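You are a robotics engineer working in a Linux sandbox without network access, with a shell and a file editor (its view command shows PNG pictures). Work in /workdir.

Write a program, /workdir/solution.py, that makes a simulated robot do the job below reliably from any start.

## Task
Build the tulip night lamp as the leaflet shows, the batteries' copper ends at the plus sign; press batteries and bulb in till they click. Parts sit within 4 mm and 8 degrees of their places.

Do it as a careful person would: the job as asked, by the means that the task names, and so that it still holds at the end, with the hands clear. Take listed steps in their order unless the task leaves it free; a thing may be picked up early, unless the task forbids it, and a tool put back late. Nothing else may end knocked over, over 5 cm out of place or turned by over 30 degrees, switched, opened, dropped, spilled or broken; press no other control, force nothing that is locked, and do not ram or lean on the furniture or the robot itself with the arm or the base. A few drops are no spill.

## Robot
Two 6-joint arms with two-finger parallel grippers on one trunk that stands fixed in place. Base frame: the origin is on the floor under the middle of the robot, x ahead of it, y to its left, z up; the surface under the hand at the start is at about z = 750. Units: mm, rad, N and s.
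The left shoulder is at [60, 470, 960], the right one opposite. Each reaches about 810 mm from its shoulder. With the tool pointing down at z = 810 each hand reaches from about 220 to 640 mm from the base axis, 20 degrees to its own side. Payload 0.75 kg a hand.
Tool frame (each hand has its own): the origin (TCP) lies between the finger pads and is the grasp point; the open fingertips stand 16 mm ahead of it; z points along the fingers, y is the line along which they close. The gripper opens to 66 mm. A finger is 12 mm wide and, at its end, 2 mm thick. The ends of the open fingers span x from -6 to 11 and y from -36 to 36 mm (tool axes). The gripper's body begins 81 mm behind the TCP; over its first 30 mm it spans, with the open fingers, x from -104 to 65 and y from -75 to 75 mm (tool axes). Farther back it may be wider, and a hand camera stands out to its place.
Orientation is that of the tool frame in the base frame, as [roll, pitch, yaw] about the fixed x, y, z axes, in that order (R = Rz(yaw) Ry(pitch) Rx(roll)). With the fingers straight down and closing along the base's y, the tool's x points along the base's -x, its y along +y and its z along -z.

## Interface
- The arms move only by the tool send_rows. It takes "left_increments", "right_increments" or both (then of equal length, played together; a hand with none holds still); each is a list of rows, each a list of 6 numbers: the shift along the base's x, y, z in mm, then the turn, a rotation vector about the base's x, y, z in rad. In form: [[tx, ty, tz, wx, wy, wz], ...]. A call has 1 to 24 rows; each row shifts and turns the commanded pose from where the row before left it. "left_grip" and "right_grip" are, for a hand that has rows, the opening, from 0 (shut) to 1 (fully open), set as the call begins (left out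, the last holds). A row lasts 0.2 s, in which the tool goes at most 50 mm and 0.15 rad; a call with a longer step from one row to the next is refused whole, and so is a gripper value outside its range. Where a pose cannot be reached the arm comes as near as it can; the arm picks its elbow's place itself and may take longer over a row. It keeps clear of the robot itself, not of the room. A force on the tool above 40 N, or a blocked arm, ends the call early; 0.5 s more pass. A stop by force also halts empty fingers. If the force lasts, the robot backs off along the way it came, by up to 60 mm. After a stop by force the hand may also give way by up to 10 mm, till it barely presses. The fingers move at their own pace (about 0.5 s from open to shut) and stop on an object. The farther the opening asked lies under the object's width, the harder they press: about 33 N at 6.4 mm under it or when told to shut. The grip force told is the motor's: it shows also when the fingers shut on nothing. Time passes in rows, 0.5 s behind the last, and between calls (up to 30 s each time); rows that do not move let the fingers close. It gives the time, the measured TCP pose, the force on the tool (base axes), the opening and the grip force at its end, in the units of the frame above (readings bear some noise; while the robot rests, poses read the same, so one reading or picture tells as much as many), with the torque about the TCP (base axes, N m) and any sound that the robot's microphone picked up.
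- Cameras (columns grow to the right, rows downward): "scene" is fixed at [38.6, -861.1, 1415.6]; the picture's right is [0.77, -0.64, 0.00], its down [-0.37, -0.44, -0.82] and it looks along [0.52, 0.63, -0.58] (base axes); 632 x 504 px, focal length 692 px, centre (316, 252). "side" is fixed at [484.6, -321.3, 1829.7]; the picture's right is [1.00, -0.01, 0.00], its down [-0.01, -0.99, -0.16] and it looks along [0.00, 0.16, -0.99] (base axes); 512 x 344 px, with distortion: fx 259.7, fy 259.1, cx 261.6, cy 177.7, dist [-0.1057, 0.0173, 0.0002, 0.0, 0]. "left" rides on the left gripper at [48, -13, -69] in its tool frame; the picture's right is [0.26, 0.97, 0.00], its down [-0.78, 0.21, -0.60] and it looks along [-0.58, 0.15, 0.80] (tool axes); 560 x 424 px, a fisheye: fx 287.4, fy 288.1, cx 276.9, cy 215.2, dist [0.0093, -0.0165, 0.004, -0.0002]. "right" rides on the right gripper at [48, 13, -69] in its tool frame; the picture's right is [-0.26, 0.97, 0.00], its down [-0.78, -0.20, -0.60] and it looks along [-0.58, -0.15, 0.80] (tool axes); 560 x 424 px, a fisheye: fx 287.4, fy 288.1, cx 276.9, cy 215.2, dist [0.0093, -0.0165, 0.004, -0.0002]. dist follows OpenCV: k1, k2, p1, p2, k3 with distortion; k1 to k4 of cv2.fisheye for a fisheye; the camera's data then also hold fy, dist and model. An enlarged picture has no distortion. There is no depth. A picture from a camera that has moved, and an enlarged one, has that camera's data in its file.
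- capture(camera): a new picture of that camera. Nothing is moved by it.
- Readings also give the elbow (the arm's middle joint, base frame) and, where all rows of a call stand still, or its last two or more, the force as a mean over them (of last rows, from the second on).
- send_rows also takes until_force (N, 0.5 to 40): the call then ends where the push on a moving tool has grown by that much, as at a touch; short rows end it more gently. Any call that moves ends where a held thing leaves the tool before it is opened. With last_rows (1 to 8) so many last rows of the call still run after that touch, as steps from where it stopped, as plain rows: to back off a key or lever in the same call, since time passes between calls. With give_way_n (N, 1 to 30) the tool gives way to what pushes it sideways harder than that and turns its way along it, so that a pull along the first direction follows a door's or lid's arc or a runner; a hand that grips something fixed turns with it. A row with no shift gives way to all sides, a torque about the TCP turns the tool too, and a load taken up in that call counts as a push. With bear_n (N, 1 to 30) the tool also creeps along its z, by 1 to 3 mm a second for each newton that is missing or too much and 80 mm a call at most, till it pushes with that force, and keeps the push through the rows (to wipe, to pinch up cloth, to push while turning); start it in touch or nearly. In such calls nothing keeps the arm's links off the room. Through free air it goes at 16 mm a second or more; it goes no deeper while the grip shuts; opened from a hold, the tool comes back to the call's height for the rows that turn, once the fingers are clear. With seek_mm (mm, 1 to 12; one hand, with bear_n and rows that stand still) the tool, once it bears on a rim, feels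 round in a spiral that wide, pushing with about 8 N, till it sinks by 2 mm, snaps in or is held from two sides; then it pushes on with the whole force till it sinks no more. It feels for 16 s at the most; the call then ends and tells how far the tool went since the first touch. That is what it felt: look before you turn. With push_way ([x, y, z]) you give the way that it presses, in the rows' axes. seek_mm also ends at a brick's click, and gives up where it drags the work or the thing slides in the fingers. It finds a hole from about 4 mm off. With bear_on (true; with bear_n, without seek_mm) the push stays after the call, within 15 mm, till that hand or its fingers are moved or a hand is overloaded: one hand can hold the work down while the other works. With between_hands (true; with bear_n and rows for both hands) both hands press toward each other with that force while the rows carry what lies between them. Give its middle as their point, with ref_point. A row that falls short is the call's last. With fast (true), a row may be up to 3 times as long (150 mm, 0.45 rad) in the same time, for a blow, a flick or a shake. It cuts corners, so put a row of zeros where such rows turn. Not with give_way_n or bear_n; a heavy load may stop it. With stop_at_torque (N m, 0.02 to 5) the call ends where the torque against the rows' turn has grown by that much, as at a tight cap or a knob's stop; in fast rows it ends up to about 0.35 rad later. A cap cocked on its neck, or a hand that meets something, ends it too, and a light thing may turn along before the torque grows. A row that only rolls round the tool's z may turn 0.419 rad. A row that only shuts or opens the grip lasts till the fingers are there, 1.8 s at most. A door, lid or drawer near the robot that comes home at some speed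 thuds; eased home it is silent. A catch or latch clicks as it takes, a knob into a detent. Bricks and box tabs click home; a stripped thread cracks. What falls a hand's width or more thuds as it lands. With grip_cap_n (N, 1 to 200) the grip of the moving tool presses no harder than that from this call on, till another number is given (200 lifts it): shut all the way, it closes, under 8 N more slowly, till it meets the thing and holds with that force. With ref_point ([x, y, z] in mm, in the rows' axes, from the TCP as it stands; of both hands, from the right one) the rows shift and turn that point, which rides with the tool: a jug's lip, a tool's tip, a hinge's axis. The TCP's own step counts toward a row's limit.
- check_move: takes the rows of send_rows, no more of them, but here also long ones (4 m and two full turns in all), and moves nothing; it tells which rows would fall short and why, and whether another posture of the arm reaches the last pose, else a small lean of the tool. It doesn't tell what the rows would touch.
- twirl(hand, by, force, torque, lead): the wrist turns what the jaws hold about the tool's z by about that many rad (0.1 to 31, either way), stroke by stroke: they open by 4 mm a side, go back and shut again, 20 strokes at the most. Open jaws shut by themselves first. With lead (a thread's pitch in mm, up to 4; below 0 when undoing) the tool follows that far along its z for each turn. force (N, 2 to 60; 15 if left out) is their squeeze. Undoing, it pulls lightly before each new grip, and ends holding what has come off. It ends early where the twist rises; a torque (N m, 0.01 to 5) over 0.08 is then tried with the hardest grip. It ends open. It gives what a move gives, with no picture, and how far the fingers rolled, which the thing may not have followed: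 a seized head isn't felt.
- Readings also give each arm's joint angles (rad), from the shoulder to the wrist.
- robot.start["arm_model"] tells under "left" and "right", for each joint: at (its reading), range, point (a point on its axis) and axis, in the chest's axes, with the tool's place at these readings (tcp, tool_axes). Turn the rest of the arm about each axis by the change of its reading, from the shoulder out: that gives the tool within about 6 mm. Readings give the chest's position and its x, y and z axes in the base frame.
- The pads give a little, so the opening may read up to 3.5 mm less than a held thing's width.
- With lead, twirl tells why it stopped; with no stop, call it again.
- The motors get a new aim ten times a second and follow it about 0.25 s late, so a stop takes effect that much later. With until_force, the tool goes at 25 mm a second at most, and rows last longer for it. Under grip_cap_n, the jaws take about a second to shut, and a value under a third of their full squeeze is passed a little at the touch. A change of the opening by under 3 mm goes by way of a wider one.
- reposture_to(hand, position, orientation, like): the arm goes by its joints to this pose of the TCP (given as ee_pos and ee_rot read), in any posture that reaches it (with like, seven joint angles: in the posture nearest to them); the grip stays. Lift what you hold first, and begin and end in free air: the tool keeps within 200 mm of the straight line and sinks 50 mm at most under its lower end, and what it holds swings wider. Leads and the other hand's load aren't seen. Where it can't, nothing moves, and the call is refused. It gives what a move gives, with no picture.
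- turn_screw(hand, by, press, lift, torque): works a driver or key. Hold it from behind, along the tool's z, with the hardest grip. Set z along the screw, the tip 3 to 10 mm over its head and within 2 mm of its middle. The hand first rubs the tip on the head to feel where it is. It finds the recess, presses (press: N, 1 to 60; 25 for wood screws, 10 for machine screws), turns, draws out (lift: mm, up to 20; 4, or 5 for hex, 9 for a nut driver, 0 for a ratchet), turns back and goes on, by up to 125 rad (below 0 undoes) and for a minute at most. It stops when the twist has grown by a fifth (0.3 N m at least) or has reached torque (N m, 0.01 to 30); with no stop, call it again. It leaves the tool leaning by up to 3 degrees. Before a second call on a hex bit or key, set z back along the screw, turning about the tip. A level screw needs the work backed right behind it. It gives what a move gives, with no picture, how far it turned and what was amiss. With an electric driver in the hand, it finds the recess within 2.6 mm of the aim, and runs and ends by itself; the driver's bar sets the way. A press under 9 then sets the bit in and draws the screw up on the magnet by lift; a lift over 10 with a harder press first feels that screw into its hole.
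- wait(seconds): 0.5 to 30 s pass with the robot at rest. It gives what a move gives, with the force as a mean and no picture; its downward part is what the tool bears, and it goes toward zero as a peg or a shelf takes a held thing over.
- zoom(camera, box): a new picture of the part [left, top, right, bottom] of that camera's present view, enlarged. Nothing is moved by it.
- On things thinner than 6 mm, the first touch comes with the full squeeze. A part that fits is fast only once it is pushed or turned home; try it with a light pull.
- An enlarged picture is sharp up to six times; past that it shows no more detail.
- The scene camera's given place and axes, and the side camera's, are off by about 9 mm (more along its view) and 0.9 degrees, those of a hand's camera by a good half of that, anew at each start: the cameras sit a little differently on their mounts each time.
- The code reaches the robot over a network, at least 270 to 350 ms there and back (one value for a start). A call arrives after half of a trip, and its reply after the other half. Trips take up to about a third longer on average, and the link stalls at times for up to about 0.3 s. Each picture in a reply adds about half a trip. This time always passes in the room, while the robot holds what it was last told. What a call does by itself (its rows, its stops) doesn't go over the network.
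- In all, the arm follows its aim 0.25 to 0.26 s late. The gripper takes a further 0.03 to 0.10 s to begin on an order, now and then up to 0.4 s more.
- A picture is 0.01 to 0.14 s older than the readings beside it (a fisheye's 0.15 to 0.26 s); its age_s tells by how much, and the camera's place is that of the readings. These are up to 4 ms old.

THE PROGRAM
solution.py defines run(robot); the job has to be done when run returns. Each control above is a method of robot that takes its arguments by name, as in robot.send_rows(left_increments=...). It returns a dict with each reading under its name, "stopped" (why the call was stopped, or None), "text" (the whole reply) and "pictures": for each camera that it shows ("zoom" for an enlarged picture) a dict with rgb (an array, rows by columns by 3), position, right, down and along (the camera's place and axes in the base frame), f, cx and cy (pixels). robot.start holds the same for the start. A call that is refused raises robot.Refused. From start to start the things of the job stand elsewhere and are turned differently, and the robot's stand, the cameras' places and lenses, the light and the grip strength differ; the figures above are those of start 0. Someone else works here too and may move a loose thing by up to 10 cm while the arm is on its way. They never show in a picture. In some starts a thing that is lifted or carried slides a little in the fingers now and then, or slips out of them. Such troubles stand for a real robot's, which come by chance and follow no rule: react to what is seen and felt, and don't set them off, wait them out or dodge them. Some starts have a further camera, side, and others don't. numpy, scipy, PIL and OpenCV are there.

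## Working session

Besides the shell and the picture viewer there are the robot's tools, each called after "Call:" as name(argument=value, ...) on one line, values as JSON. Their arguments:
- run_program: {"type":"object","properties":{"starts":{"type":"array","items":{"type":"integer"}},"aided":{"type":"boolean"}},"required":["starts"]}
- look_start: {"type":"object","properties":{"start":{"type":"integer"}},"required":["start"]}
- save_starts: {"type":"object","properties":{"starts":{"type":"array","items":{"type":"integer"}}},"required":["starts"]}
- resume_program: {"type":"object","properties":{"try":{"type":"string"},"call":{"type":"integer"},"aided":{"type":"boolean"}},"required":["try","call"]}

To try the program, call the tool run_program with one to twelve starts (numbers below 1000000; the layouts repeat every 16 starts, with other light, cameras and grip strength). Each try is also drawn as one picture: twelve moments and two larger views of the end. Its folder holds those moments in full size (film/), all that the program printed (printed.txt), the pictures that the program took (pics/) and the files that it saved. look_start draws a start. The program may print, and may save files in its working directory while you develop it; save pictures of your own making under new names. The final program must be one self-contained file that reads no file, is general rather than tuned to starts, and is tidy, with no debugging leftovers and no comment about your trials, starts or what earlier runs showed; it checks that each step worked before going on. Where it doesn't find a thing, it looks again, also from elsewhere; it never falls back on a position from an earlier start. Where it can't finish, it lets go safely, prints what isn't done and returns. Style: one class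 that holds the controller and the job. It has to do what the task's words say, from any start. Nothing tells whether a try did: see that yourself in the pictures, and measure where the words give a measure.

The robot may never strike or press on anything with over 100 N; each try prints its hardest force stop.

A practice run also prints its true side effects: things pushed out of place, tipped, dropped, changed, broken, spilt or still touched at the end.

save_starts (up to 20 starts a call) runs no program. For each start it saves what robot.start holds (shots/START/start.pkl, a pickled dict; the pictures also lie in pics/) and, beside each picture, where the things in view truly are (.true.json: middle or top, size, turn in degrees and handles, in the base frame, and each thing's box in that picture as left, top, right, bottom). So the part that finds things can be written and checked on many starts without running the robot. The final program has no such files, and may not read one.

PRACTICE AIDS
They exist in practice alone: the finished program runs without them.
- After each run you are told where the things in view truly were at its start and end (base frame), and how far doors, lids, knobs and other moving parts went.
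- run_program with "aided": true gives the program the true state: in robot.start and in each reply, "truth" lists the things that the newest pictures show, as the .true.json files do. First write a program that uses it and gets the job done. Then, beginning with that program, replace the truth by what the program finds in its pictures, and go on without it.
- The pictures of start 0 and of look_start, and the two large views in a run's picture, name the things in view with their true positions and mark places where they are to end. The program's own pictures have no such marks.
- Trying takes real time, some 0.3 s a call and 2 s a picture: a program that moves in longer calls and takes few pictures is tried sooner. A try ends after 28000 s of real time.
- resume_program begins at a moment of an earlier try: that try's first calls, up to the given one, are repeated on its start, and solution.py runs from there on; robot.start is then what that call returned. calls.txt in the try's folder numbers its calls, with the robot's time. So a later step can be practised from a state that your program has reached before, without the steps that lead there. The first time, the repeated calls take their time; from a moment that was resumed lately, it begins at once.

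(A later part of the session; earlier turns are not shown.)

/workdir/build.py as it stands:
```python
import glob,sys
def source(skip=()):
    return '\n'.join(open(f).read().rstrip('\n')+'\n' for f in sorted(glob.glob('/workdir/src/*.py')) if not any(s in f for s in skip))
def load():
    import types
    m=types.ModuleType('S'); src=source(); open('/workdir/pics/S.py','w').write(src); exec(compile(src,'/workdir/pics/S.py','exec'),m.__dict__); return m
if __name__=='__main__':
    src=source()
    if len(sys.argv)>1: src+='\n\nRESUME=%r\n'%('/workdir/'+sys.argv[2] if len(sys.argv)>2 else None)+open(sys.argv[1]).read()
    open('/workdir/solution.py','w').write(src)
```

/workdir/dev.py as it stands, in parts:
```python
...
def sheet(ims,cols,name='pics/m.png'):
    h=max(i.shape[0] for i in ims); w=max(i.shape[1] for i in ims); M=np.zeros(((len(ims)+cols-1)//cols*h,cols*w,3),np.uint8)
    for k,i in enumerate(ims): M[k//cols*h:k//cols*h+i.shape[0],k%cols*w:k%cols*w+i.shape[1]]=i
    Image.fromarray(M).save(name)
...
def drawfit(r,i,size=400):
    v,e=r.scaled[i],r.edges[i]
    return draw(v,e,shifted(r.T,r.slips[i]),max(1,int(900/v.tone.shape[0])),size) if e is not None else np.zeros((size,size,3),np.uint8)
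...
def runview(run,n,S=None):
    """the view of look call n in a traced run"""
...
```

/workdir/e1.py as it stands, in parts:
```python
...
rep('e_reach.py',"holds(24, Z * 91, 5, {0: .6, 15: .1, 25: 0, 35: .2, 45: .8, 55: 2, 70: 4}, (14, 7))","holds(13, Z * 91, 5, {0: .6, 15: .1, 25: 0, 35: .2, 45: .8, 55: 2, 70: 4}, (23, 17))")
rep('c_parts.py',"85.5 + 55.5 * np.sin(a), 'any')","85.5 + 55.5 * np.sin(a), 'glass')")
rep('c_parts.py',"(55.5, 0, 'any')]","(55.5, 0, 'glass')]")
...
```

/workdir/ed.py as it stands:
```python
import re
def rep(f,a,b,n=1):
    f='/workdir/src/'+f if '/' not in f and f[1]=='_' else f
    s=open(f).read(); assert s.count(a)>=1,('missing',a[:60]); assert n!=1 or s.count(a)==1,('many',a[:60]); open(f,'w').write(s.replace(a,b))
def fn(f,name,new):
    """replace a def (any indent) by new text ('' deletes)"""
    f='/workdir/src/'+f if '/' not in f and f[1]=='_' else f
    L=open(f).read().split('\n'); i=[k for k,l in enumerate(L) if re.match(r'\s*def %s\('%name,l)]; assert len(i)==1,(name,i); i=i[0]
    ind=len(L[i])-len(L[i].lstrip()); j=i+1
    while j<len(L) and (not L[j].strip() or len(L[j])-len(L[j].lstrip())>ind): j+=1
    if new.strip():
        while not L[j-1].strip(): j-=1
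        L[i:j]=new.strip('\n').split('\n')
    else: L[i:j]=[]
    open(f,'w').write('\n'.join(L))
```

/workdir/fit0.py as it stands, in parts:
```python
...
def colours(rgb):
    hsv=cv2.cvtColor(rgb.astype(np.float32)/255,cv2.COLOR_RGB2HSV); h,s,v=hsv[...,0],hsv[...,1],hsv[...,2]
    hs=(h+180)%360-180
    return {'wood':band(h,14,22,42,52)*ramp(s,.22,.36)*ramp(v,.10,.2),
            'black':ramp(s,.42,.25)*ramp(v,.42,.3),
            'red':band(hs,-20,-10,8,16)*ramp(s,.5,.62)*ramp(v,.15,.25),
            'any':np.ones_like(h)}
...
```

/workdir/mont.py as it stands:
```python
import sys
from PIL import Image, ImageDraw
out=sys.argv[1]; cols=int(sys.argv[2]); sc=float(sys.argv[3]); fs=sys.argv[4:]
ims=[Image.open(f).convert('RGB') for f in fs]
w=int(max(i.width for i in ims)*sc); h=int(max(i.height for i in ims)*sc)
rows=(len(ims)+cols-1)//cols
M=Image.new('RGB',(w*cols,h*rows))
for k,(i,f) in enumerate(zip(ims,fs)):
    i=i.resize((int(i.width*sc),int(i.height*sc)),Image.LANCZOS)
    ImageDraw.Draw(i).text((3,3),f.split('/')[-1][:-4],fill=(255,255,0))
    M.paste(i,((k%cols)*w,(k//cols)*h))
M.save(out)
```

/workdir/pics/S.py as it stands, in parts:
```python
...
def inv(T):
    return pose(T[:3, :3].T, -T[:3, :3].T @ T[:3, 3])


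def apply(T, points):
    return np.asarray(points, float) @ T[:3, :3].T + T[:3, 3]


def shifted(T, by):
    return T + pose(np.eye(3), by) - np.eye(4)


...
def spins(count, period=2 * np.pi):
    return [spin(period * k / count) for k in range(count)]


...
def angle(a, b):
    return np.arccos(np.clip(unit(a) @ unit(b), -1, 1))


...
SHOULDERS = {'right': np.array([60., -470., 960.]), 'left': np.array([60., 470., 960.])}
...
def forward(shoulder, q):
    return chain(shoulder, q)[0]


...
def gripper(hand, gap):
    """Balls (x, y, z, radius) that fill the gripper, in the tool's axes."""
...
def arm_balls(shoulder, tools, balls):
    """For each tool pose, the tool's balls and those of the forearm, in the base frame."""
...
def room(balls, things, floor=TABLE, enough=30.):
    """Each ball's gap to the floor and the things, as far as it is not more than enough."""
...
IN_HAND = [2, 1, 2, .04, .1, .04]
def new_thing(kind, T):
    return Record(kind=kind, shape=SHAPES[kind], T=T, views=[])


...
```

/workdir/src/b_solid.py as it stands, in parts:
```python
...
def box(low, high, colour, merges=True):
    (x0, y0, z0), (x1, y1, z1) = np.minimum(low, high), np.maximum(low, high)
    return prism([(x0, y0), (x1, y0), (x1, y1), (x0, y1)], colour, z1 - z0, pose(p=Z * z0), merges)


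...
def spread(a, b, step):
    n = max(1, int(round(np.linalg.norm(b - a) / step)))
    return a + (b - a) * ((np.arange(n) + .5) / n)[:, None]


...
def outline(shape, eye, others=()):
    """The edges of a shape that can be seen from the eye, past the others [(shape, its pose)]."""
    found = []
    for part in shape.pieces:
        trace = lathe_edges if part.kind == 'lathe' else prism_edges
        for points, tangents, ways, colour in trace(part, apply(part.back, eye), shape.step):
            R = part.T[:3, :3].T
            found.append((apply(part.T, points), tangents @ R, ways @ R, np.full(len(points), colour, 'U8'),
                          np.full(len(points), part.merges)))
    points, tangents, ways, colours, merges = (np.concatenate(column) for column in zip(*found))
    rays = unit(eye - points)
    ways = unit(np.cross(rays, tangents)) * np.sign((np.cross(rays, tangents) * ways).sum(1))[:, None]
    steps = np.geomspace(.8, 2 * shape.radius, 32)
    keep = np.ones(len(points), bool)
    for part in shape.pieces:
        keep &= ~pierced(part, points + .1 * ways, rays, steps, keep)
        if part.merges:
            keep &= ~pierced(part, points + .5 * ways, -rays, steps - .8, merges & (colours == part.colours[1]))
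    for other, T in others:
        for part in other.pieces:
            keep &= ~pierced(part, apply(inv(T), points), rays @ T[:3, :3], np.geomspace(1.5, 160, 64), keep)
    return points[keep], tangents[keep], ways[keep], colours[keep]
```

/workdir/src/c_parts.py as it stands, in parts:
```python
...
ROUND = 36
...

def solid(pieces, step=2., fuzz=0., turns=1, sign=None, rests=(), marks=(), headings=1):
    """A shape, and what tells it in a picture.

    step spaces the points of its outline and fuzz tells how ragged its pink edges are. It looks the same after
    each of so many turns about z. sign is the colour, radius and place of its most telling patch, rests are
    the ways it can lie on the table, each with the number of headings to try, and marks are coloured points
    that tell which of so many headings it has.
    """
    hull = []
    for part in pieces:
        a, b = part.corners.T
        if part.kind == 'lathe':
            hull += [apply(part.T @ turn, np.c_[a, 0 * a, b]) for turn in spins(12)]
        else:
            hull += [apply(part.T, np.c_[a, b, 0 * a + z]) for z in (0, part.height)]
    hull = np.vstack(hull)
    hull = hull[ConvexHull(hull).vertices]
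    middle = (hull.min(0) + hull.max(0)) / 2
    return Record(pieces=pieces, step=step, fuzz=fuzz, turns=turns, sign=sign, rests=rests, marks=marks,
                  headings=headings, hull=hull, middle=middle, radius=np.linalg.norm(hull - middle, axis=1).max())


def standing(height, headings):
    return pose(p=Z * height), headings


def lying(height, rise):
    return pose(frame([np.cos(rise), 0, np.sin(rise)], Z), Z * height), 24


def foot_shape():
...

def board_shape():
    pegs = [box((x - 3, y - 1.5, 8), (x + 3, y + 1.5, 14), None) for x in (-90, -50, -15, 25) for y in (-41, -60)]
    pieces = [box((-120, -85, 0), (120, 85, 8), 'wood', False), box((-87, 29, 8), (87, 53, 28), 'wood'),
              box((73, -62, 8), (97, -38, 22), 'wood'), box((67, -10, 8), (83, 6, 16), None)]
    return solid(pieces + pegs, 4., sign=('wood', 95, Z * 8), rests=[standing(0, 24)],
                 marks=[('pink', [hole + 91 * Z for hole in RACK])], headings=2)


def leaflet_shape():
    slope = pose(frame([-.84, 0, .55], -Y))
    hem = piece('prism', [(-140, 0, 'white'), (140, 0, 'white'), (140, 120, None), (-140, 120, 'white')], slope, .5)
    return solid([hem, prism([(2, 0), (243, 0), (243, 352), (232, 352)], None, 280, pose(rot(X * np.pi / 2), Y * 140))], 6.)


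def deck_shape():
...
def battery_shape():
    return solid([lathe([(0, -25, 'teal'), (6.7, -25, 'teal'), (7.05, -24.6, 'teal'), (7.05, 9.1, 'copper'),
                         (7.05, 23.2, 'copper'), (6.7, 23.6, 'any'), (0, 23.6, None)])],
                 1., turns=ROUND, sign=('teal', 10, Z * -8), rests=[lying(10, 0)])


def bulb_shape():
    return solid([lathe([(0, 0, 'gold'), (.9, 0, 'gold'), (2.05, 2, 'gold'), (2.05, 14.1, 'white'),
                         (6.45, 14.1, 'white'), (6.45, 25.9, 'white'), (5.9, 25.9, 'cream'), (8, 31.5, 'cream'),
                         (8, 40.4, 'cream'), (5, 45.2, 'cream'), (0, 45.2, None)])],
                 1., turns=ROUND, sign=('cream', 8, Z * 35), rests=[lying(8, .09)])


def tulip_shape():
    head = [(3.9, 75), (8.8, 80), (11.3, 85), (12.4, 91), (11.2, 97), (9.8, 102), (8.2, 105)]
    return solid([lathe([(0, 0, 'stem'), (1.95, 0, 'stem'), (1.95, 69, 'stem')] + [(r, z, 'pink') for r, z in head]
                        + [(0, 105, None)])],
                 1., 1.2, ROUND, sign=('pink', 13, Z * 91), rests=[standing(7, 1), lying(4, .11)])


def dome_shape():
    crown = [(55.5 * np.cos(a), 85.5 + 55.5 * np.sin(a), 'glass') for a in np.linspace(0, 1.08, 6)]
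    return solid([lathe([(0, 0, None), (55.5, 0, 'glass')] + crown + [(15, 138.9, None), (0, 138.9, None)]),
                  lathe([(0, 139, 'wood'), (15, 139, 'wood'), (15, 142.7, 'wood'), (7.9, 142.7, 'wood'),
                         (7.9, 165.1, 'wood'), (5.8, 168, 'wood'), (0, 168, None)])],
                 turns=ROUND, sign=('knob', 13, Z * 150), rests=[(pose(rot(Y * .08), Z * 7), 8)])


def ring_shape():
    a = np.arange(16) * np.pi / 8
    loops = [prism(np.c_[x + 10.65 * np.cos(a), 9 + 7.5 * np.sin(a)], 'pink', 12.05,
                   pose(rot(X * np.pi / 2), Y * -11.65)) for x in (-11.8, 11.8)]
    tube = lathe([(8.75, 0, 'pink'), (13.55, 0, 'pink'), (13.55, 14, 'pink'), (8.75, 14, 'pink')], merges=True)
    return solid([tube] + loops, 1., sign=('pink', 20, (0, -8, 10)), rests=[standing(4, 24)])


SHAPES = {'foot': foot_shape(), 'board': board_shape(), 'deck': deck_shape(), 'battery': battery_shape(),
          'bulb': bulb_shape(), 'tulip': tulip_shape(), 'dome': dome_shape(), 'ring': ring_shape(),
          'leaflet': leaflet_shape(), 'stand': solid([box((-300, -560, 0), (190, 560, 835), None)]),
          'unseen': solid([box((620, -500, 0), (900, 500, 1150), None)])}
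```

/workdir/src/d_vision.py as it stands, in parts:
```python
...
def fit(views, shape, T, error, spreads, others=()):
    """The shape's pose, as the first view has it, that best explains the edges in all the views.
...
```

```bash
cd /workdir; cut -c1-170 runs/016_start11/log.txt; python3 mont.py pics/m.png 4 1 $(ls runs/016_start11/f*.jpg | tail -n +3 | head -12)
```

```text
/workdir/runs/015_start11/state_180.pkl 0.007311081282092591
[180 0s] === install tulip
[182 442s] fit find tulip 0.92 moved [ 3.8 -0.4 -0.7 -0.8 -0.4 -0. ] vs [-5.1 -2.4 -0.2]
[185 451s] fit track tulip 0.87 moved [-5.   1.   0.1  0.7  3.4 -0. ] vs [-6.9 -2.  -0.2]
[185 451s] plan tulip [367.4  45.9 757.4] right cost 0.1 final lean 25 gap 36
[186 456s]     mv r [ 43.4  53.7 -14.2   8.   14.1 -31.7] -> [373.9  44.7 894.4] F [0.9 1.7 2.7] gap 35.7
[187 456s] fit track tulip 0.83 moved [-0.2  0.2  0.2  0.   0.2 -0. ] vs [-7.  -1.9  0. ]
[188 460s]     mv r [ 0.6  0.1 -6.4  1.4  2.4  1. ] -> [374.2  45.1 888.8] F [1.8 2.7 2.6] gap 35.7
[189 461s]     mv r [-1.   0.8 -6.4  0.   0.   0. ] -> [372.7  46.2 882.4] F [1.7 2.2 3.1] gap 35.7
[190 462s]     mv r [-0.2 -0.  -9.4  0.   0.   0. ] -> [372.4  45.7 872.9] F [0.9 2.5 1.9] gap 35.7
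[191 464s]     mv r [ 0.2  0.5 -9.4  0.   0.   0. ] -> [372.9  46.7 863.4] F [1.7 1.7 2.5] gap 35.7
[192 466s]     mv r [-0.3 -0.5 -9.3  0.   0.   0. ] -> [372.1  45.7 852.2] F [ 0.1 -1.5  1.2] gap 35.7
[193 468s]     mv r [0. 0. 0. 0. 0. 0.] -> [372.4  46.1 851.4] F [-1.5 -4.6  3.3] gap 11.3
[194 470s]     mv r [ 2.6  4.1 69.1  1.9 -1.1 -0.1] -> [371.4  45.7 891.4] F [-0.4 -1.4 -3.8] gap 11.4
[194 470s] picked True
[195 476s]     mv r [ -44.4 -281.7    6.6   -1.8   -2.3  -35.3] -> [ 333.8 -233.7  969.8] F [0.6 0.5 2.7] gap 11.3
[196 478s]     mv r [ -44.4 -281.7    6.6   -1.8   -2.3  -35.3] -> [ 330.5 -231.   936.1] F [1.3 1.1 3.2] gap 11.3
[197 478s] fit track deck 0.84 moved [ 0.4 -1.1  0.2 -0.1 -0.  -0.1] vs [-7.2 -2.4  1.5]
[197 478s] fit held tulip 0.29 moved [ 0.7  0.6 -0.6  1.2  1.1  0. ] vs [-5.3 -3.8 -1.6]
[198 483s]     mv r [ -1.6  -3.2 -19.9   0.6   3.1   0.9] -> [ 327.7 -234.5  914.8] F [0.4 0.2 2.9] gap 10.2
[199 483s] fit track deck 0.79 moved [ 0.4  0.  -0.1 -0.1 -0.   0.1] vs [-6.8 -2.4  1.4]
[199 483s] fit held tulip 0.45 moved [ 38.7   6.   14.4   4.7 -25.8  -0.8] vs [ 8.3 -1.4  3. ]
[200 488s]     mv r [ 1.6  2.7 50.9  1.3 -0.9 -0.1] -> [ 326.9 -234.   952. ] F [-0.9 -0.5 -4.6] gap 10.3
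[201 492s]     mv r [ -37.6 -201.7  121.3   -2.6   22.7  -17.9] -> [ 286.  -426.9 1082.6] F [-0.9  1.4 -4. ] gap 10.2
[202 498s]     mv l [  35.6 -580.9 -205.4  -32.6  -15.1  -56.6] -> [ 326.  -143.4  878. ] F [-4.8  8.3  4.6] gap 65.6
[203 498s] fit find foot 0.96 moved [-1.1 -0.6  1.  -0.4 -0.3 53.9] vs [-7.9 -3.   1.5]
[204 506s]     mv l [-37.2 580.4 206.4  35.1  15.1  56.5] -> [ 296.2  421.4 1081.3] F [ 4.9 -1.8  2.6] gap 66.0
[205 507s]     mv l [-37.2 580.4 206.4  35.1  15.1  56.5] -> [ 287.3  427.9 1081.8] F [ 4.2 -2.9  1.7] gap 66.0
[206 513s]     mv r [  20.5  185.3 -178.7   15.   -22.2   68.6] -> [ 308.7 -242.7  910.3] F [-0.1  0.1  2.6] gap 10.2
[207 513s] fit track deck 0.59 moved [ 1.8  1.5 -1.1  0.1  0.1  0. ] vs [-7.5 -1.1  1.3]
[207 513s] fit held tulip 0.49 moved [ 5.8 16.8  5.4  9.1 -3.2 -0.4] vs [-3.6  6.2 -2.3]
[208 519s]     mv r [ 2.9  1.4 50.   0.7 -1.4  0.1] -> [ 307.  -244.2  946.1] F [-0.3 -1.3 -4.5] gap 10.2
[209 524s]     mv r [ -18.2 -192.2  127.7  -19.9   20.6  -69.8] -> [ 292.9 -431.9 1081.3] F [ 0.7  0.3 -3.2] gap 10.2
[210 530s]     mv l [  21.6 -565.2 -192.7  -23.3  -37.8 -106. ] -> [ 311.3 -124.6  882.4] F [-4.4  7.2  1.3] gap 66.0
[211 532s]     mv l [  21.6 -565.2 -192.7  -23.3  -37.8 -106. ] -> [ 311.3 -125.1  882.7] F [-2.2  5.6  1.4] gap 66.0
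[212 532s] fit find foot 0.97 moved [-0.9  0.4  0.9  0.2  0.1 -1. ] vs [-6.9 -1.1  1.3]
[213 539s]     mv l [-22.6 562.4 200.9  25.4  37.6 105.8] -> [ 322.8  385.2 1084.2] F [ 4.9 -2.2  3.7] gap 66.0
[214 541s]     mv l [-22.6 562.4 200.9  25.4  37.6 105.8] -> [ 284.7  423.  1090.7] F [ 6.3 -1.1  2.5] gap 66.0
[215 547s]     mv r [  15.6  193.7 -177.9   22.3  -18.8   68.3] -> [ 309.3 -240.   910.7] F [1.5 0.4 2.3] gap 10.2
[216 548s]     mv r [  15.6  193.7 -177.9   22.3  -18.8   68.3] -> [ 309.2 -240.   909.9] F [1.  0.1 2.7] gap 10.2
[217 548s] fit track deck 0.69 moved [ 1.  -0.3 -1.2  0.   0.1  0.1] vs [-7.3 -1.2  1. ]
[217 548s] fit held tulip 0.46 moved [ 6.2 15.9  5.2  8.4 -3.3 -0.5] vs [-3.4  6.1 -2.7]
[218 554s]     mv r [ 2.9  1.4 50.1  0.7 -1.4  0.1] -> [ 309.  -240.3  945.7] F [-0.8  0.1 -4.4] gap 10.2
[219 560s]     mv r [ -20.2 -196.1  128.   -20.4   20.7  -69.2] -> [ 290.3 -432.3 1081.3] F [ 1.6  0.6 -3.2] gap 10.2
[220 565s]     mv l [  37.8 -585.  -228.5  -33.9  -37.6 -108.1] -> [ 330.  -140.7  862.5] F [-4.8  8.1  1.2] gap 66.0
[221 567s]     mv l [  37.8 -585.  -228.5  -33.9  -37.6 -108.1] -> [ 325.  -148.3  857.4] F [-4.7  8.6  1.3] gap 66.0
[222 567s] fit find foot 0.90 moved [ -1.1   0.2   1.   -0.2  -0.3 135.6] vs [-7.  -1.2  1. ]
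[223 575s]     mv l [-36.1 585.1 227.   33.2  37.5 108.6] -> [ 326.5  385.7 1085.9] F [ 3.6 -2.3  2. ] gap 66.0
[224 577s]     mv l [-36.1 585.1 227.   33.2  37.5 108.6] -> [ 288.8  423.9 1088.9] F [ 4.9 -1.7  2. ] gap 66.0
[225 582s]     mv r [  34.6  158.8 -178.    34.3   42.3  199. ] -> [ 333.2 -331.5  998.7] F [-5.2 -2.9 -3.1] gap 7.4
[226 587s]     mv r [  34.6  158.8 -178.    34.3   42.3  199. ] -> [ 328.2 -277.2  915.7] F [ 1.4 -0.3  2.7] gap 7.4
[227 587s] fit track deck 0.71 moved [ 1.2  1.6  0.  -0.2  0.2  0. ] vs [-7.4 -1.7  2. ]
[227 587s] fit held tulip 0.27 moved [-0.6 -0.9  0.5  1.1 -3.7  0. ] vs [-12.3  -4.5 -12.4]
[228 592s]     mv r [ 2.5  1.4 50.8  1.  -1.5  0.1] -> [ 327.2 -277.7  951.2] F [-0.8 -0.7 -3.4] gap 7.4
[229 599s]     mv r [ -38.7 -159.7  118.3  -37.7  -46.3 -197.2] -> [ 321.3 -382.1 1046. ] F [5.9 2.2 1. ] gap 7.4
[230 603s]     mv r [ -38.7 -159.7  118.3  -37.7  -46.3 -197.2] -> [ 291.2 -431.8 1078.6] F [4.5 0.7 2.5] gap 7.4
[231 609s]     mv l [   4.1 -582.9 -204.9  -17.3  -34.9  -98.3] -> [ 303.2 -134.8  879.3] F [-2.7  8.6  0.2] gap 66.0
[232 610s]     mv l [   4.1 -582.9 -204.9  -17.3  -34.9  -98.3] -> [ 296.3 -143.   874.6] F [-3.1  9.1  0.7] gap 66.0
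[233 610s] fit find foot 0.96 moved [-1.3 -2.7 -0.6 -0.1 -0.1 38.7] vs [-7.2 -2.4  0.5]
[234 618s]     mv l [ -7.1 580.1 209.4  14.9  34.6  98.1] -> [ 338.6  370.7 1086. ] F [ 4.2 -2.4  3.2] gap 66.0
[235 620s]     mv l [ -7.1 580.1 209.4  14.9  34.6  98.1] -> [ 285.6  420.6 1092.9] F [ 5.2 -1.4  2. ] gap 66.0
[236 626s]     mv r [  -6.9  431.3 -219.3   -0.7    1.2    0.3] -> [290.4  -9.8 884.2] F [-4.2 -8.3 -0.6] gap 7.4
[237 628s]     mv r [  -6.9  431.3 -219.3   -0.7    1.2    0.3] -> [287.4  -8.  858.3] F [1.5 2.3 2.5] gap 7.4
[238 629s]     mv r [-1.1  1.1 -4.6  0.   0.   0. ] -> [286.4  -6.9 853.3] F [2. 2. 3.] gap 7.6
[239 631s]     mv r [-1.1  1.1 -4.5  0.   0.   0. ] -> [285.5  -5.9 849.4] F [2.  2.1 2. ] gap 7.6
[240 632s]     mv r [-1.2  1.2 -4.7  0.   0.   0. ] -> [283.7  -4.5 845.1] F [1.9 2.7 0.8] gap 7.6
[241 634s]     mv r [-1.2  1.2 -4.7  0.   0.   0. ] -> [282.6  -4.4 840.1] F [1.4 1.7 2. ] gap 7.6
[242 635s]     mv r [-1.1  1.2 -4.6  0.   0.   0. ] -> [281.2  -4.3 834. ] F [-0.8 -2.2  1.8] gap 7.6
[243 636s]     mv r [ 0.3  1.  -3.9  0.   0.   0. ] -> [280.8  -4.  828.8] F [-1.7 -2.   0.9] gap 7.6
[244 638s]     mv r [ 0.7  0.7 -2.6  0.   0.   0. ] -> [280.2  -3.7 827.7] F [-2.1 -3.6  3.1] gap 7.8
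[245 639s]     mv r [ 0.4  0.4 -1.5  0.   0.   0. ] -> [279.4  -3.8 824.5] F [-4.3 -6.9  2.9] gap 7.8
[246 641s]     mv r [0. 0. 0. 0. 0. 0.] -> [280.2  -2.6 823.2] F [-4.5 -9.4  0.1] gap 66.0
[247 643s]     mv r [ 3.8  4.2 71.1  1.7 -1.3  0.1] -> [283.9  -0.2 872.9] F [-0.4 -1.1 -2.5] gap 66.0
[248 648s]     mv r [   2.9 -437.4  192.5    3.7   -6.2   -0.1] -> [ 287.4 -424.3 1090.4] F [4.8 1.1 2. ] gap 66.0
[248 648s] end cpu 31.952384412
```

View /workdir/pics/m.png

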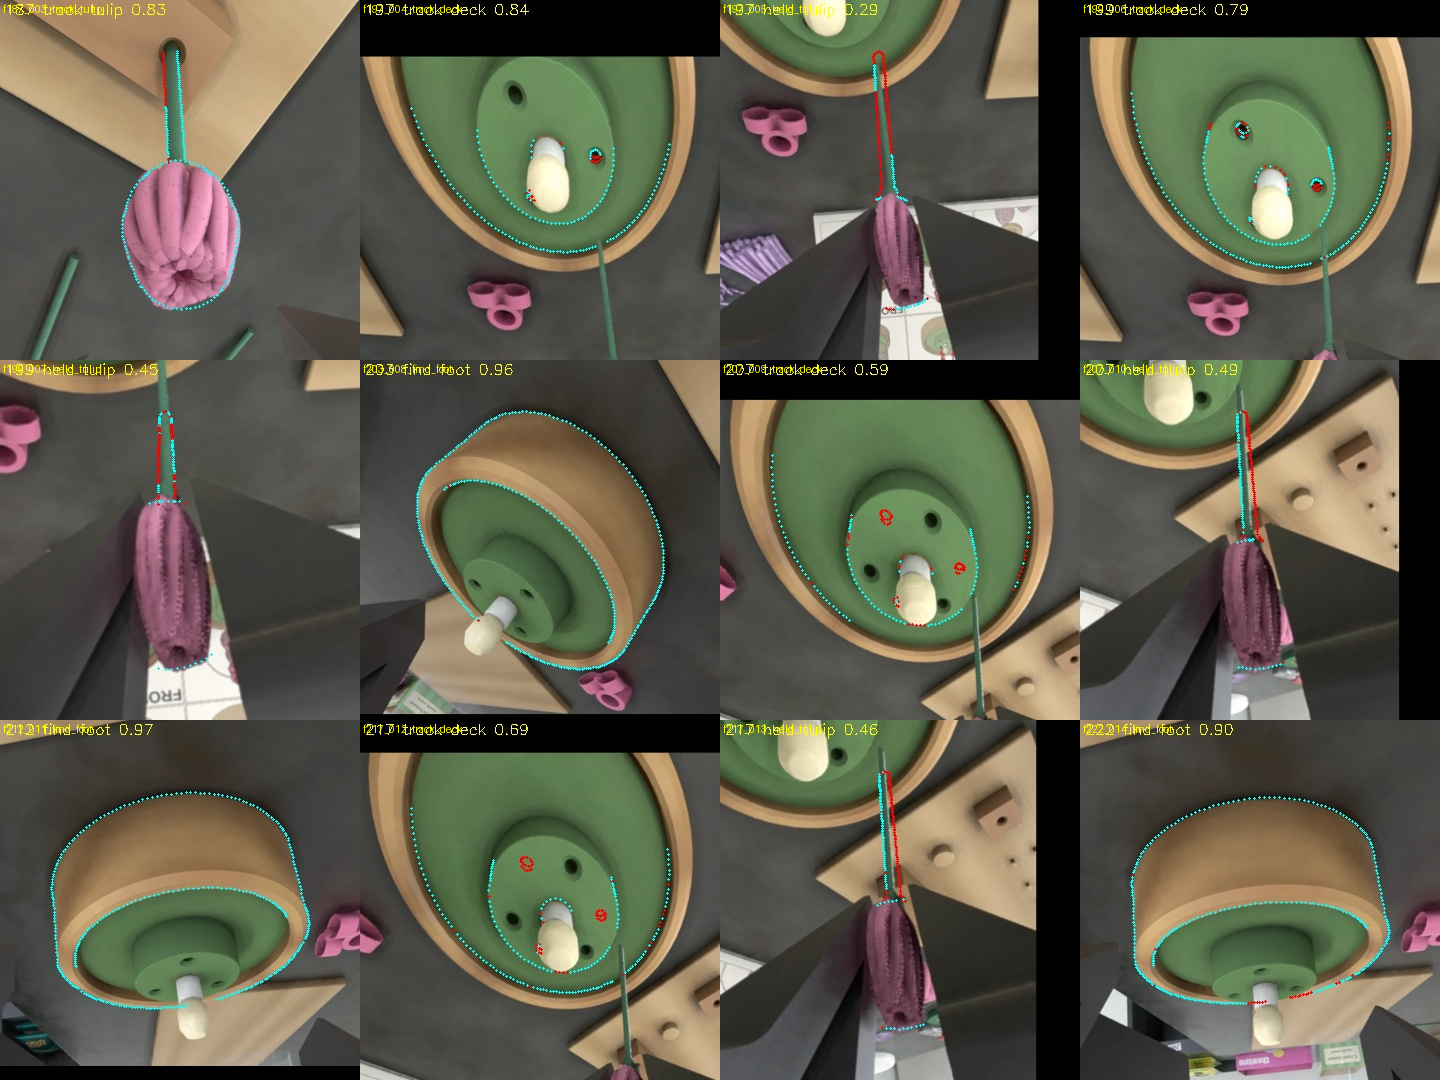

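```bash
cd /workdir && cat > b8.py <<'E'
from dev import *
V=pickle.load(open('runs/016_start11/views.pkl','rb'))
for v in V:
    if v['hand']!='right': continue
    tool=forward(SHOULDERS['right']+v['error'][12:],v['q']+v['error'][:6])
    t=[t for t in v['truth'] if 'tulip' in t['name'] and 'board' not in t['name']]
    t=min(t,key=lambda t:np.linalg.norm(t['centre']-tool[:3,3]))
    print(v['n'],v['gap'],apply(inv(tool),np.array(t['centre'])+(-7,-2,0)),{k:t[k] for k in t if k not in('name','box')}, v['held'] and apply(v['held'][0][1],Z*52.5))
E
python3 b8.py; tail -75 runs/016_start11/calls.txt | cut -c1-220 | sed -n 14,30p; ls runs/016_start11/film; grep -o 'grip_force[^,]*' runs/016_start11/*.txt | head -3
```

```text
182 65.5 [-5.81 11.62 81.93] {'centre': [377.0, 48.0, 810.0], 'size': [26.0, 26.0, 105.0], 'yaw': -88.0, 'tilt': 3, 'foot_top_z': [757.0, 864.0]} []
185 65.5 [ 52.14 -20.34  90.23] {'centre': [379.0, -27.0, 810.0], 'size': [26.0, 26.0, 105.0], 'yaw': -88.0, 'tilt': 3, 'foot_top_z': [757.0, 864.0]} []
187 35.7 [34.89  4.21 76.8 ] {'centre': [377.0, 48.0, 810.0], 'size': [26.0, 26.0, 105.0], 'yaw': -88.0, 'tilt': 3, 'foot_top_z': [757.0, 864.0]} []
197 11.3 [16.45  1.18 37.76] {'centre': [340.0, -228.0, 895.0], 'size': [26.0, 26.0, 105.0], 'yaw': -123.0, 'tilt': 5, 'foot_top_z': [841.0, 949.0]} [17.31 -0.03 38.48]
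199 10.2 [13.97  1.18 33.03] {'centre': [335.0, -231.0, 879.0], 'size': [26.0, 26.0, 105.0], 'yaw': -118.0, 'tilt': 4, 'foot_top_z': [826.0, 933.0]} [17.31 -0.03 38.48]
207 10.2 [14.23  0.87 32.39] {'centre': [314.0, -239.0, 875.0], 'size': [26.0, 26.0, 105.0], 'yaw': -63.0, 'tilt': 5, 'foot_top_z': [821.0, 928.0]} [17.31 -0.03 38.48]
217 10.2 [14.22  0.85 32.02] {'centre': [314.0, -236.0, 875.0], 'size': [26.0, 26.0, 105.0], 'yaw': -63.0, 'tilt': 6, 'foot_top_z': [821.0, 928.0]} [17.31 -0.03 38.48]
227 7.4 [11.71  0.08 26.48] {'centre': [332.0, -277.0, 887.0], 'size': [26.0, 26.0, 105.0], 'yaw': 71.0, 'tilt': 10, 'foot_top_z': [832.0, 941.0]} [17.31 -0.03 38.48]
187 456.5 s zoom
188 459.5 s send_rows
189 461.0 s send_rows
190 462.5 s send_rows
191 464.0 s send_rows
192 465.6 s send_rows
193 467.5 s send_rows
194 469.7 s send_rows
195 475.7 s send_rows
196 477.8 s send_rows
197 478.2 s zoom
198 482.9 s send_rows
199 483.3 s zoom
200 487.7 s send_rows
201 492.1 s send_rows
202 497.8 s send_rows
203 498.2 s zoom
00_0s.png
01_38s.png
02_75s.png
03_103s.png
04_134s.png
05_173s.png
06_222s.png
07_285s.png
08_362s.png
09_430s.png
10_541s.png
11_648s.png
```

View /workdir/runs/016_start11/film.png

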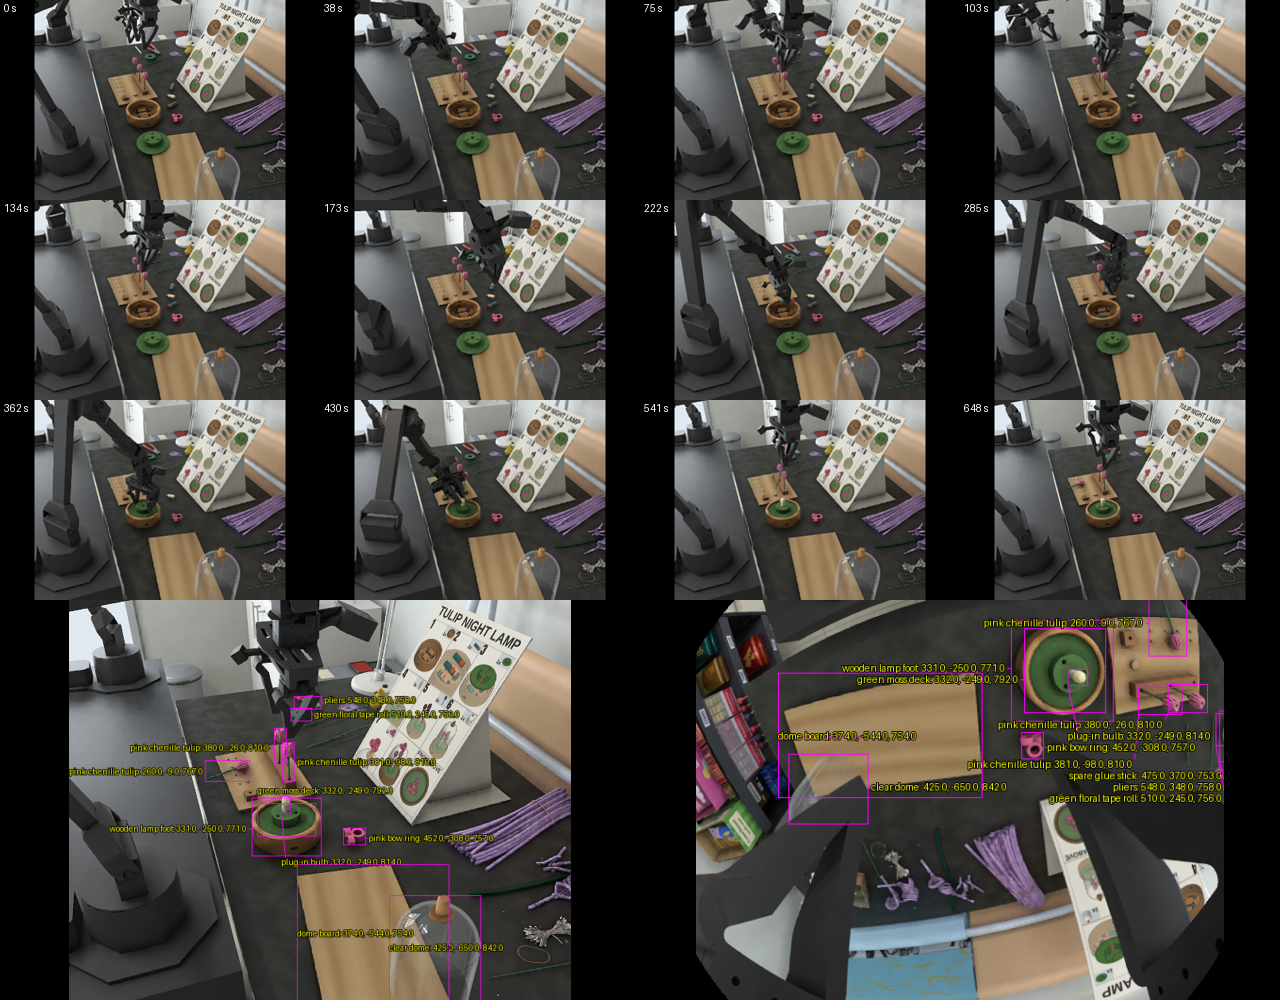

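```bash
cd /workdir && cat > moved.py <<'E'
import pickle,sys,numpy as np
V=pickle.load(open(f'runs/{sys.argv[1]}/views.pkl','rb')); seen={}
for v in V:
    for t in v['truth']:
        if len(sys.argv)>2 and not any(k in t['name'] for k in sys.argv[2:]): continue
        L=seen.setdefault(t['name'],[]); c=np.array(t['centre'])
        if not any(np.abs(c-p).max()<1.5 and abs(t['yaw']-y)<4 for p,y in L):
            L.append((c,t['yaw'])); print(v['n'],t['name'],c,t['yaw'],t.get('tilt'))
E
python3 moved.py 016_start11 tulip foot; grep -n "def builder" -A3 dev.py >/dev/null; cat scene.py
```

```text
182 wooden lamp foot [ 331. -250.  771.] -4.0 0
182 pink chenille tulip [377.  48. 810.] -88.0 3
182 pink chenille tulip [379. -27. 810.] -88.0 3
182 pink chenille tulip [ 382. -102.  810.] -88.0 3
182 tulip board [337. -28. 764.] -88.0 0
197 pink chenille tulip [ 340. -228.  895.] -123.0 5
199 pink chenille tulip [ 335. -231.  879.] -118.0 4
203 pink chenille tulip [ 281. -423. 1051.] -133.0 22
203 pink chenille tulip [ 375. -103.  810.] -83.0 6
207 pink chenille tulip [ 314. -239.  875.] -63.0 5
207 pink chenille tulip [381. -98. 810.] -70.0 6
212 pink chenille tulip [ 287. -432. 1050.] -133.0 22
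217 pink chenille tulip [ 314. -236.  875.] -63.0 6
222 pink chenille tulip [ 285. -432. 1050.] -133.0 22
227 pink chenille tulip [ 332. -277.  887.] 71.0 10
233 pink chenille tulip [ 282. -431. 1053.] -131.0 29
from dev import *
KIND={'wooden lamp foot':'foot','green moss deck':'deck','pink chenille tulip':'tulip','clear dome':'dome','pink bow ring':'ring','teal battery':'battery','plug-in bulb':'bulb','tulip board':'board'}
def truths(s):
    T={}
    for f in glob.glob(f'shots/{s}/pics/*.true.json'):
        for t in json.load(open(f))['things']: T[t['name'],tuple(t['centre'])]=t
    return list(T.values())
def scene(s):
    b=builder(s); b.things=b.things[:1]; b.floor=762
    for t in truths(s):
        k=KIND.get(t['name'],'leaflet' if 'leaflet' in t['name'] else None); c=np.array(t['centre']); R=rot(Z*np.radians(t['yaw']))
        if k is None: continue
        if k=='leaflet': T=pose(rot(Z*np.radians(t['yaw']+90)),(*c[:2],750))@pose(p=X*-121.5)
        elif k=='battery': T=pose(frame(R@X,Z),c)
        elif k=='bulb': R=frame(R@[0,-1,.09],Z); T=pose(R,c-R@Z*23)
        elif k=='ring': T=pose(R,np.r_[(c+R@Y*5)[:2],t['foot_top_z'][0]+1])
        else: T=pose(R,np.r_[c[:2],t['foot_top_z'][0]])
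        b.things.append(new_thing(k,T))
    b.foot=b.of_kind('foot')[0]; b.lamp=[b.foot]; b.board=b.of_kind('board')[0]
    if not b.of_kind('leaflet'): b.things.append(new_thing('leaflet',pose(p=(max(600,b.foot.T[0,3]+65),-80,750))))
    return b
def lean_of(h): return np.degrees(np.arctan2(-h.T[2,0],-h.T[2,2]))
if __name__=='__main__':
  for s in map(int,sys.argv[1:]):
    b=scene(s); o=f'{s}:'; t0=time.time()
    def go(k,anchor,seat):
        global o
        if not [t for t in b.of_kind(k) if all(t is not p for p in b.lamp)]: o+=' (no %s)'%k; return new_thing(k,anchor.T@seat)
        t=b.loose(k); g=anchor.T@seat; p=b.choose(t,g)
        o+=f' {k[:3]} '+('%s%.1f/%.0f'%(p.arm.name[0],p.cost,lean_of(p.hold)) if p.cost<np.inf else 'inf')+('' if p.final else '*')
        if p.cost>9 and p.cost<np.inf:
            tool=(t.T@p.grasp)[None]; bl=arm_balls(p.arm.shoulder,tool,gripper(p.arm.name,round(p.gap)))[0]
            o+='(g%.0f s%.1f'%(p.gap,strain(p.arm.shoulder,tool)[0])+''.join(' %s %.1f r%.0f'%(x.kind,(r:=room(bl,[x],0)-.2*bl[:,3]).min(),bl[r.argmin(),3]) for x in b.besides(t) if (room(bl,[x],0)-.2*bl[:,3]).min()<1)+')'
        t.T=g; b.lamp.append(t); return t
    for y in (-21,21): go('battery',b.foot,pose(frame(X,Z),(0,y,19.2)))
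    d=go('deck',b.foot,pose(p=Z*30)); go('bulb',d,pose(p=Z*10))
    for h in sorted(DECK_HOLES, key=lambda hole: -np.linalg.norm(apply(d.T, hole) - SHOULDERS['right'])): go('tulip',d,pose(p=h+Z*4))
    d=go('dome',b.foot,pose(p=Z*34)); go('ring',d,pose(p=Z*143)); print(o,'%.0fs'%(time.time()-t0),flush=True)
```

```bash
cd /workdir && cat > b8.py <<'E'
from dev import *
V=pickle.load(open('runs/016_start11/views.pkl','rb'))
for v in V:
    if v['hand']!='left': continue
    sh=SHOULDERS['left']+v['error'][12:]
    tool=forward(sh,v['q']+v['error'][:6])
    b=arm_balls(sh,tool[None],gripper('left',66))[0]
    for k,T in v['things']:
        if k=='tulip':
            r=room(b,[new_thing(k,T)],0,200); i=r.argmin(); print(v['n'],T[:3,3],'%.0f'%r[i],b[i],apply(inv(tool),apply(T,Z*95)))
E
python3 b8.py; sed -n '/^\[201/,/^\[206/p' runs/016_start11/log.txt | cut -c1-150
```

```text
203 [ 326.86 -234.43  820.16] 57 [ 299.5  -170.11  881.33    1.28] [-79.86 -50.    27.88]
203 [370.89 -29.65 758.  ] 38 [360.2  -73.32 897.2    8.55] [ 62.6   93.92 -53.26]
203 [ 373.28 -104.61  758.  ] 1 [ 356.14 -109.7   867.56    6.4 ] [11.87 64.65 -6.42]
212 [ 305.93 -240.24  815.69] 87 [ 342.59 -146.33  883.32    1.28] [-103.7    34.93   50.34]
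212 [370.89 -29.65 758.  ] 51 [312.13 -34.44 913.37  16.  ] [109.8   22.82 -31.21]
212 [ 373.28 -104.61  758.  ] 27 [ 350.32 -129.    885.72    3.39] [54.78 43.69 15.3 ]
222 [ 305.17 -236.36  815.38] 67 [ 354.24 -172.23  857.99    1.28] [-100.46   28.52   21.14]
222 [370.89 -29.65 758.  ] 21 [335.19 -56.6  882.88  16.  ] [102.15   3.16 -75.99]
222 [ 373.28 -104.61  758.  ] 19 [ 372.25 -138.18  882.28    8.51] [ 52.25  29.05 -26.34]
233 [ 318.6  -282.39  821.66] 107 [ 330.87 -158.16  874.32    1.28] [-125.32   54.03   46.19]
233 [370.89 -29.65 758.  ] 77 [280.73 -55.4  910.09  16.  ] [122.05  54.95 -31.16]
233 [ 373.28 -104.61  758.  ] 36 [ 337.14 -130.33  892.52    6.4 ] [60.44 64.1  10.62]
[201 492s]     mv r [ -37.6 -201.7  121.3   -2.6   22.7  -17.9] -> [ 286.  -426.9 1082.6] F [-0.9  1.4 -4. ] gap 10.2
[202 498s]     mv l [  35.6 -580.9 -205.4  -32.6  -15.1  -56.6] -> [ 326.  -143.4  878. ] F [-4.8  8.3  4.6] gap 65.6
[203 498s] fit find foot 0.96 moved [-1.1 -0.6  1.  -0.4 -0.3 53.9] vs [-7.9 -3.   1.5]
[204 506s]     mv l [-37.2 580.4 206.4  35.1  15.1  56.5] -> [ 296.2  421.4 1081.3] F [ 4.9 -1.8  2.6] gap 66.0
[205 507s]     mv l [-37.2 580.4 206.4  35.1  15.1  56.5] -> [ 287.3  427.9 1081.8] F [ 4.2 -2.9  1.7] gap 66.0
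[206 513s]     mv r [  20.5  185.3 -178.7   15.   -22.2   68.6] -> [ 308.7 -242.7  910.3] F [-0.1  0.1  2.6] gap 10.2
```

```bash
cd /workdir && cat > e2.py <<'E'
from ed import *
# squash
rep('b_solid.py','''    found = []
    for part in shape.pieces:
        trace =''','''    found, eye = [], np.linalg.solve(shape.squash, eye)
    for part in shape.pieces:
        trace =''')
rep('b_solid.py',"    return points[keep], tangents[keep], ways[keep], colours[keep]","    return (*(vectors[keep] @ shape.squash for vectors in (points, tangents, ways)), colours[keep])")
fn('c_parts.py','solid','''
def solid(pieces, step=2., fuzz=0., turns=1, sign=None, rests=(), marks=(), headings=1):
    """A shape, and what tells it in a picture.

    step spaces the points of its outline and fuzz tells how ragged its pink edges are. It looks the same after
    each of so many turns about z. sign is the colour, radius and place of its most telling patch, rests are
    the ways it can lie on the table, each with the number of headings to try, and marks are coloured points
    that tell which of so many headings it has.
    """
    skin = []
    for part in pieces:
        sides = zip(part.corners, np.roll(part.corners, -1, 0))
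        a, b = np.vstack([part.corners] + [spread(start, end, 15) for start, end in sides]).T
        if part.kind == 'lathe':
            skin += [apply(part.T @ turn, np.c_[a, 0 * a, b]) for turn in spins(12)]
        else:
            skin += [apply(part.T, np.c_[a, b, 0 * a + z]) for z in (0, part.height)]
    skin = np.vstack(skin)
    hull = skin[ConvexHull(skin).vertices]
    skin = skin[np.unique(np.round(skin / 8), axis=0, return_index=True)[1]]
    middle = (hull.min(0) + hull.max(0)) / 2
    return Record(pieces=pieces, step=step, fuzz=fuzz, turns=turns, sign=sign, rests=rests, marks=marks,
                  headings=headings, skin=skin, hull=hull, middle=middle, squash=np.eye(3),
                  radius=np.linalg.norm(hull - middle, axis=1).max())


def squashed(shape, way, share):
    """The shape pressed together along a direction, to a share of its width."""
    return Record(**{**vars(shape), 'squash': np.eye(3) - (1 - share) * np.outer(way, way)})
''')
rep('c_parts.py','''def board_shape():''','''def closed_foot_shape():
    """The foot once the deck hides its inside."""
    return solid(foot_shape().pieces[:1], turns=ROUND, sign=('wood', 60, Z * 30), rests=[standing(0, 1)])


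def board_shape():''')
rep('c_parts.py',"""SHAPES = {'foot': foot_shape(), 'board': board_shape(), 'deck': deck_shape(), 'battery': battery_shape(),
          'bulb': bulb_shape(), 'tulip': tulip_shape(), 'dome': dome_shape(), 'ring': ring_shape(),
          'leaflet': leaflet_shape(), 'stand': solid([box((-300, -560, 0), (190, 560, 835), None)]),""",
"""SHAPES = {'foot': foot_shape(), 'lamp': closed_foot_shape(), 'board': board_shape(), 'deck': deck_shape(),
          'battery': battery_shape(), 'bulb': bulb_shape(), 'tulip': tulip_shape(), 'dome': dome_shape(),
          'ring': ring_shape(), 'leaflet': leaflet_shape(),
          'stand': solid([box((-300, -560, 0), (190, 560, 835), None)]),""")
E
python3 e2.py; cat > b9.py <<'E'
from dev import *
ims=[]
for n in (197,199,207,227):
    v=runview('016_start11',n); held=v.rec['held'][0][1]; T=v.tool@held; out=[]
    t=[t for t in v.rec['truth'] if 'chenille' in t['name']]; t=min(t,key=lambda t:np.linalg.norm(t['centre']-v.tool[:3,3]))
    others=[(SHAPES[k],P) for k,P in v.rec['things'] if k in('deck','foot','bulb')]
    for k in (.3,.37,.44,.5,.57):
        sh=squashed(SHAPES['tulip'],held[1,:3],k)
        r=fit([v],sh,shifted(T,Z*{197:0,199:5,207:5,227:11}[n]),5,IN_HAND,others); out.append(r)
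        print(n,v.rec['gap'],k,'%.2f'%r.share,r.count,apply(r.T,sh.middle)-t['centre'],'tilt %.1f'%np.degrees(angle(r.T[:3,2],Z)),t['tilt'],apply(inv(v.tool)@r.T,Z*0),np.sqrt(np.diag(r.doubt))[:3])
    ims.append(drawfit(max(out,key=lambda r:r.share),0,700))
sheet(ims,2)
E
OMP_NUM_THREADS=1 python3 b9.py
```

```text
Traceback (most recent call last):
  File "/workdir/b9.py", line 4, in <module>
    v=runview('016_start11',n); held=v.rec['held'][0][1]; T=v.tool@held; out=[]
  File "/workdir/dev.py", line 93, in runview
    f=[f for f in sorted(glob.glob(f'runs/{run}/pics/*.png')) if '/000_' not in f][i]; p=loadpic(f); p0=loadpic(f'runs/{run}/pics/000_{r["hand"]}.png')
                                                                                                        ~~~~~~~^^^^^^^^^^^^^^^^^^^^^^^^^^^^^^^^^^^^^^^^
  File "/workdir/dev.py", line 43, in loadpic
    p=json.load(open(f[:-4]+'.json')); p['rgb']=np.array(Image.open(f).convert('RGB')); return p
                ~~~~^^^^^^^^^^^^^^^^
FileNotFoundError: [Errno 2] No such file or directory: 'runs/016_start11/pics/000_right.json'
```

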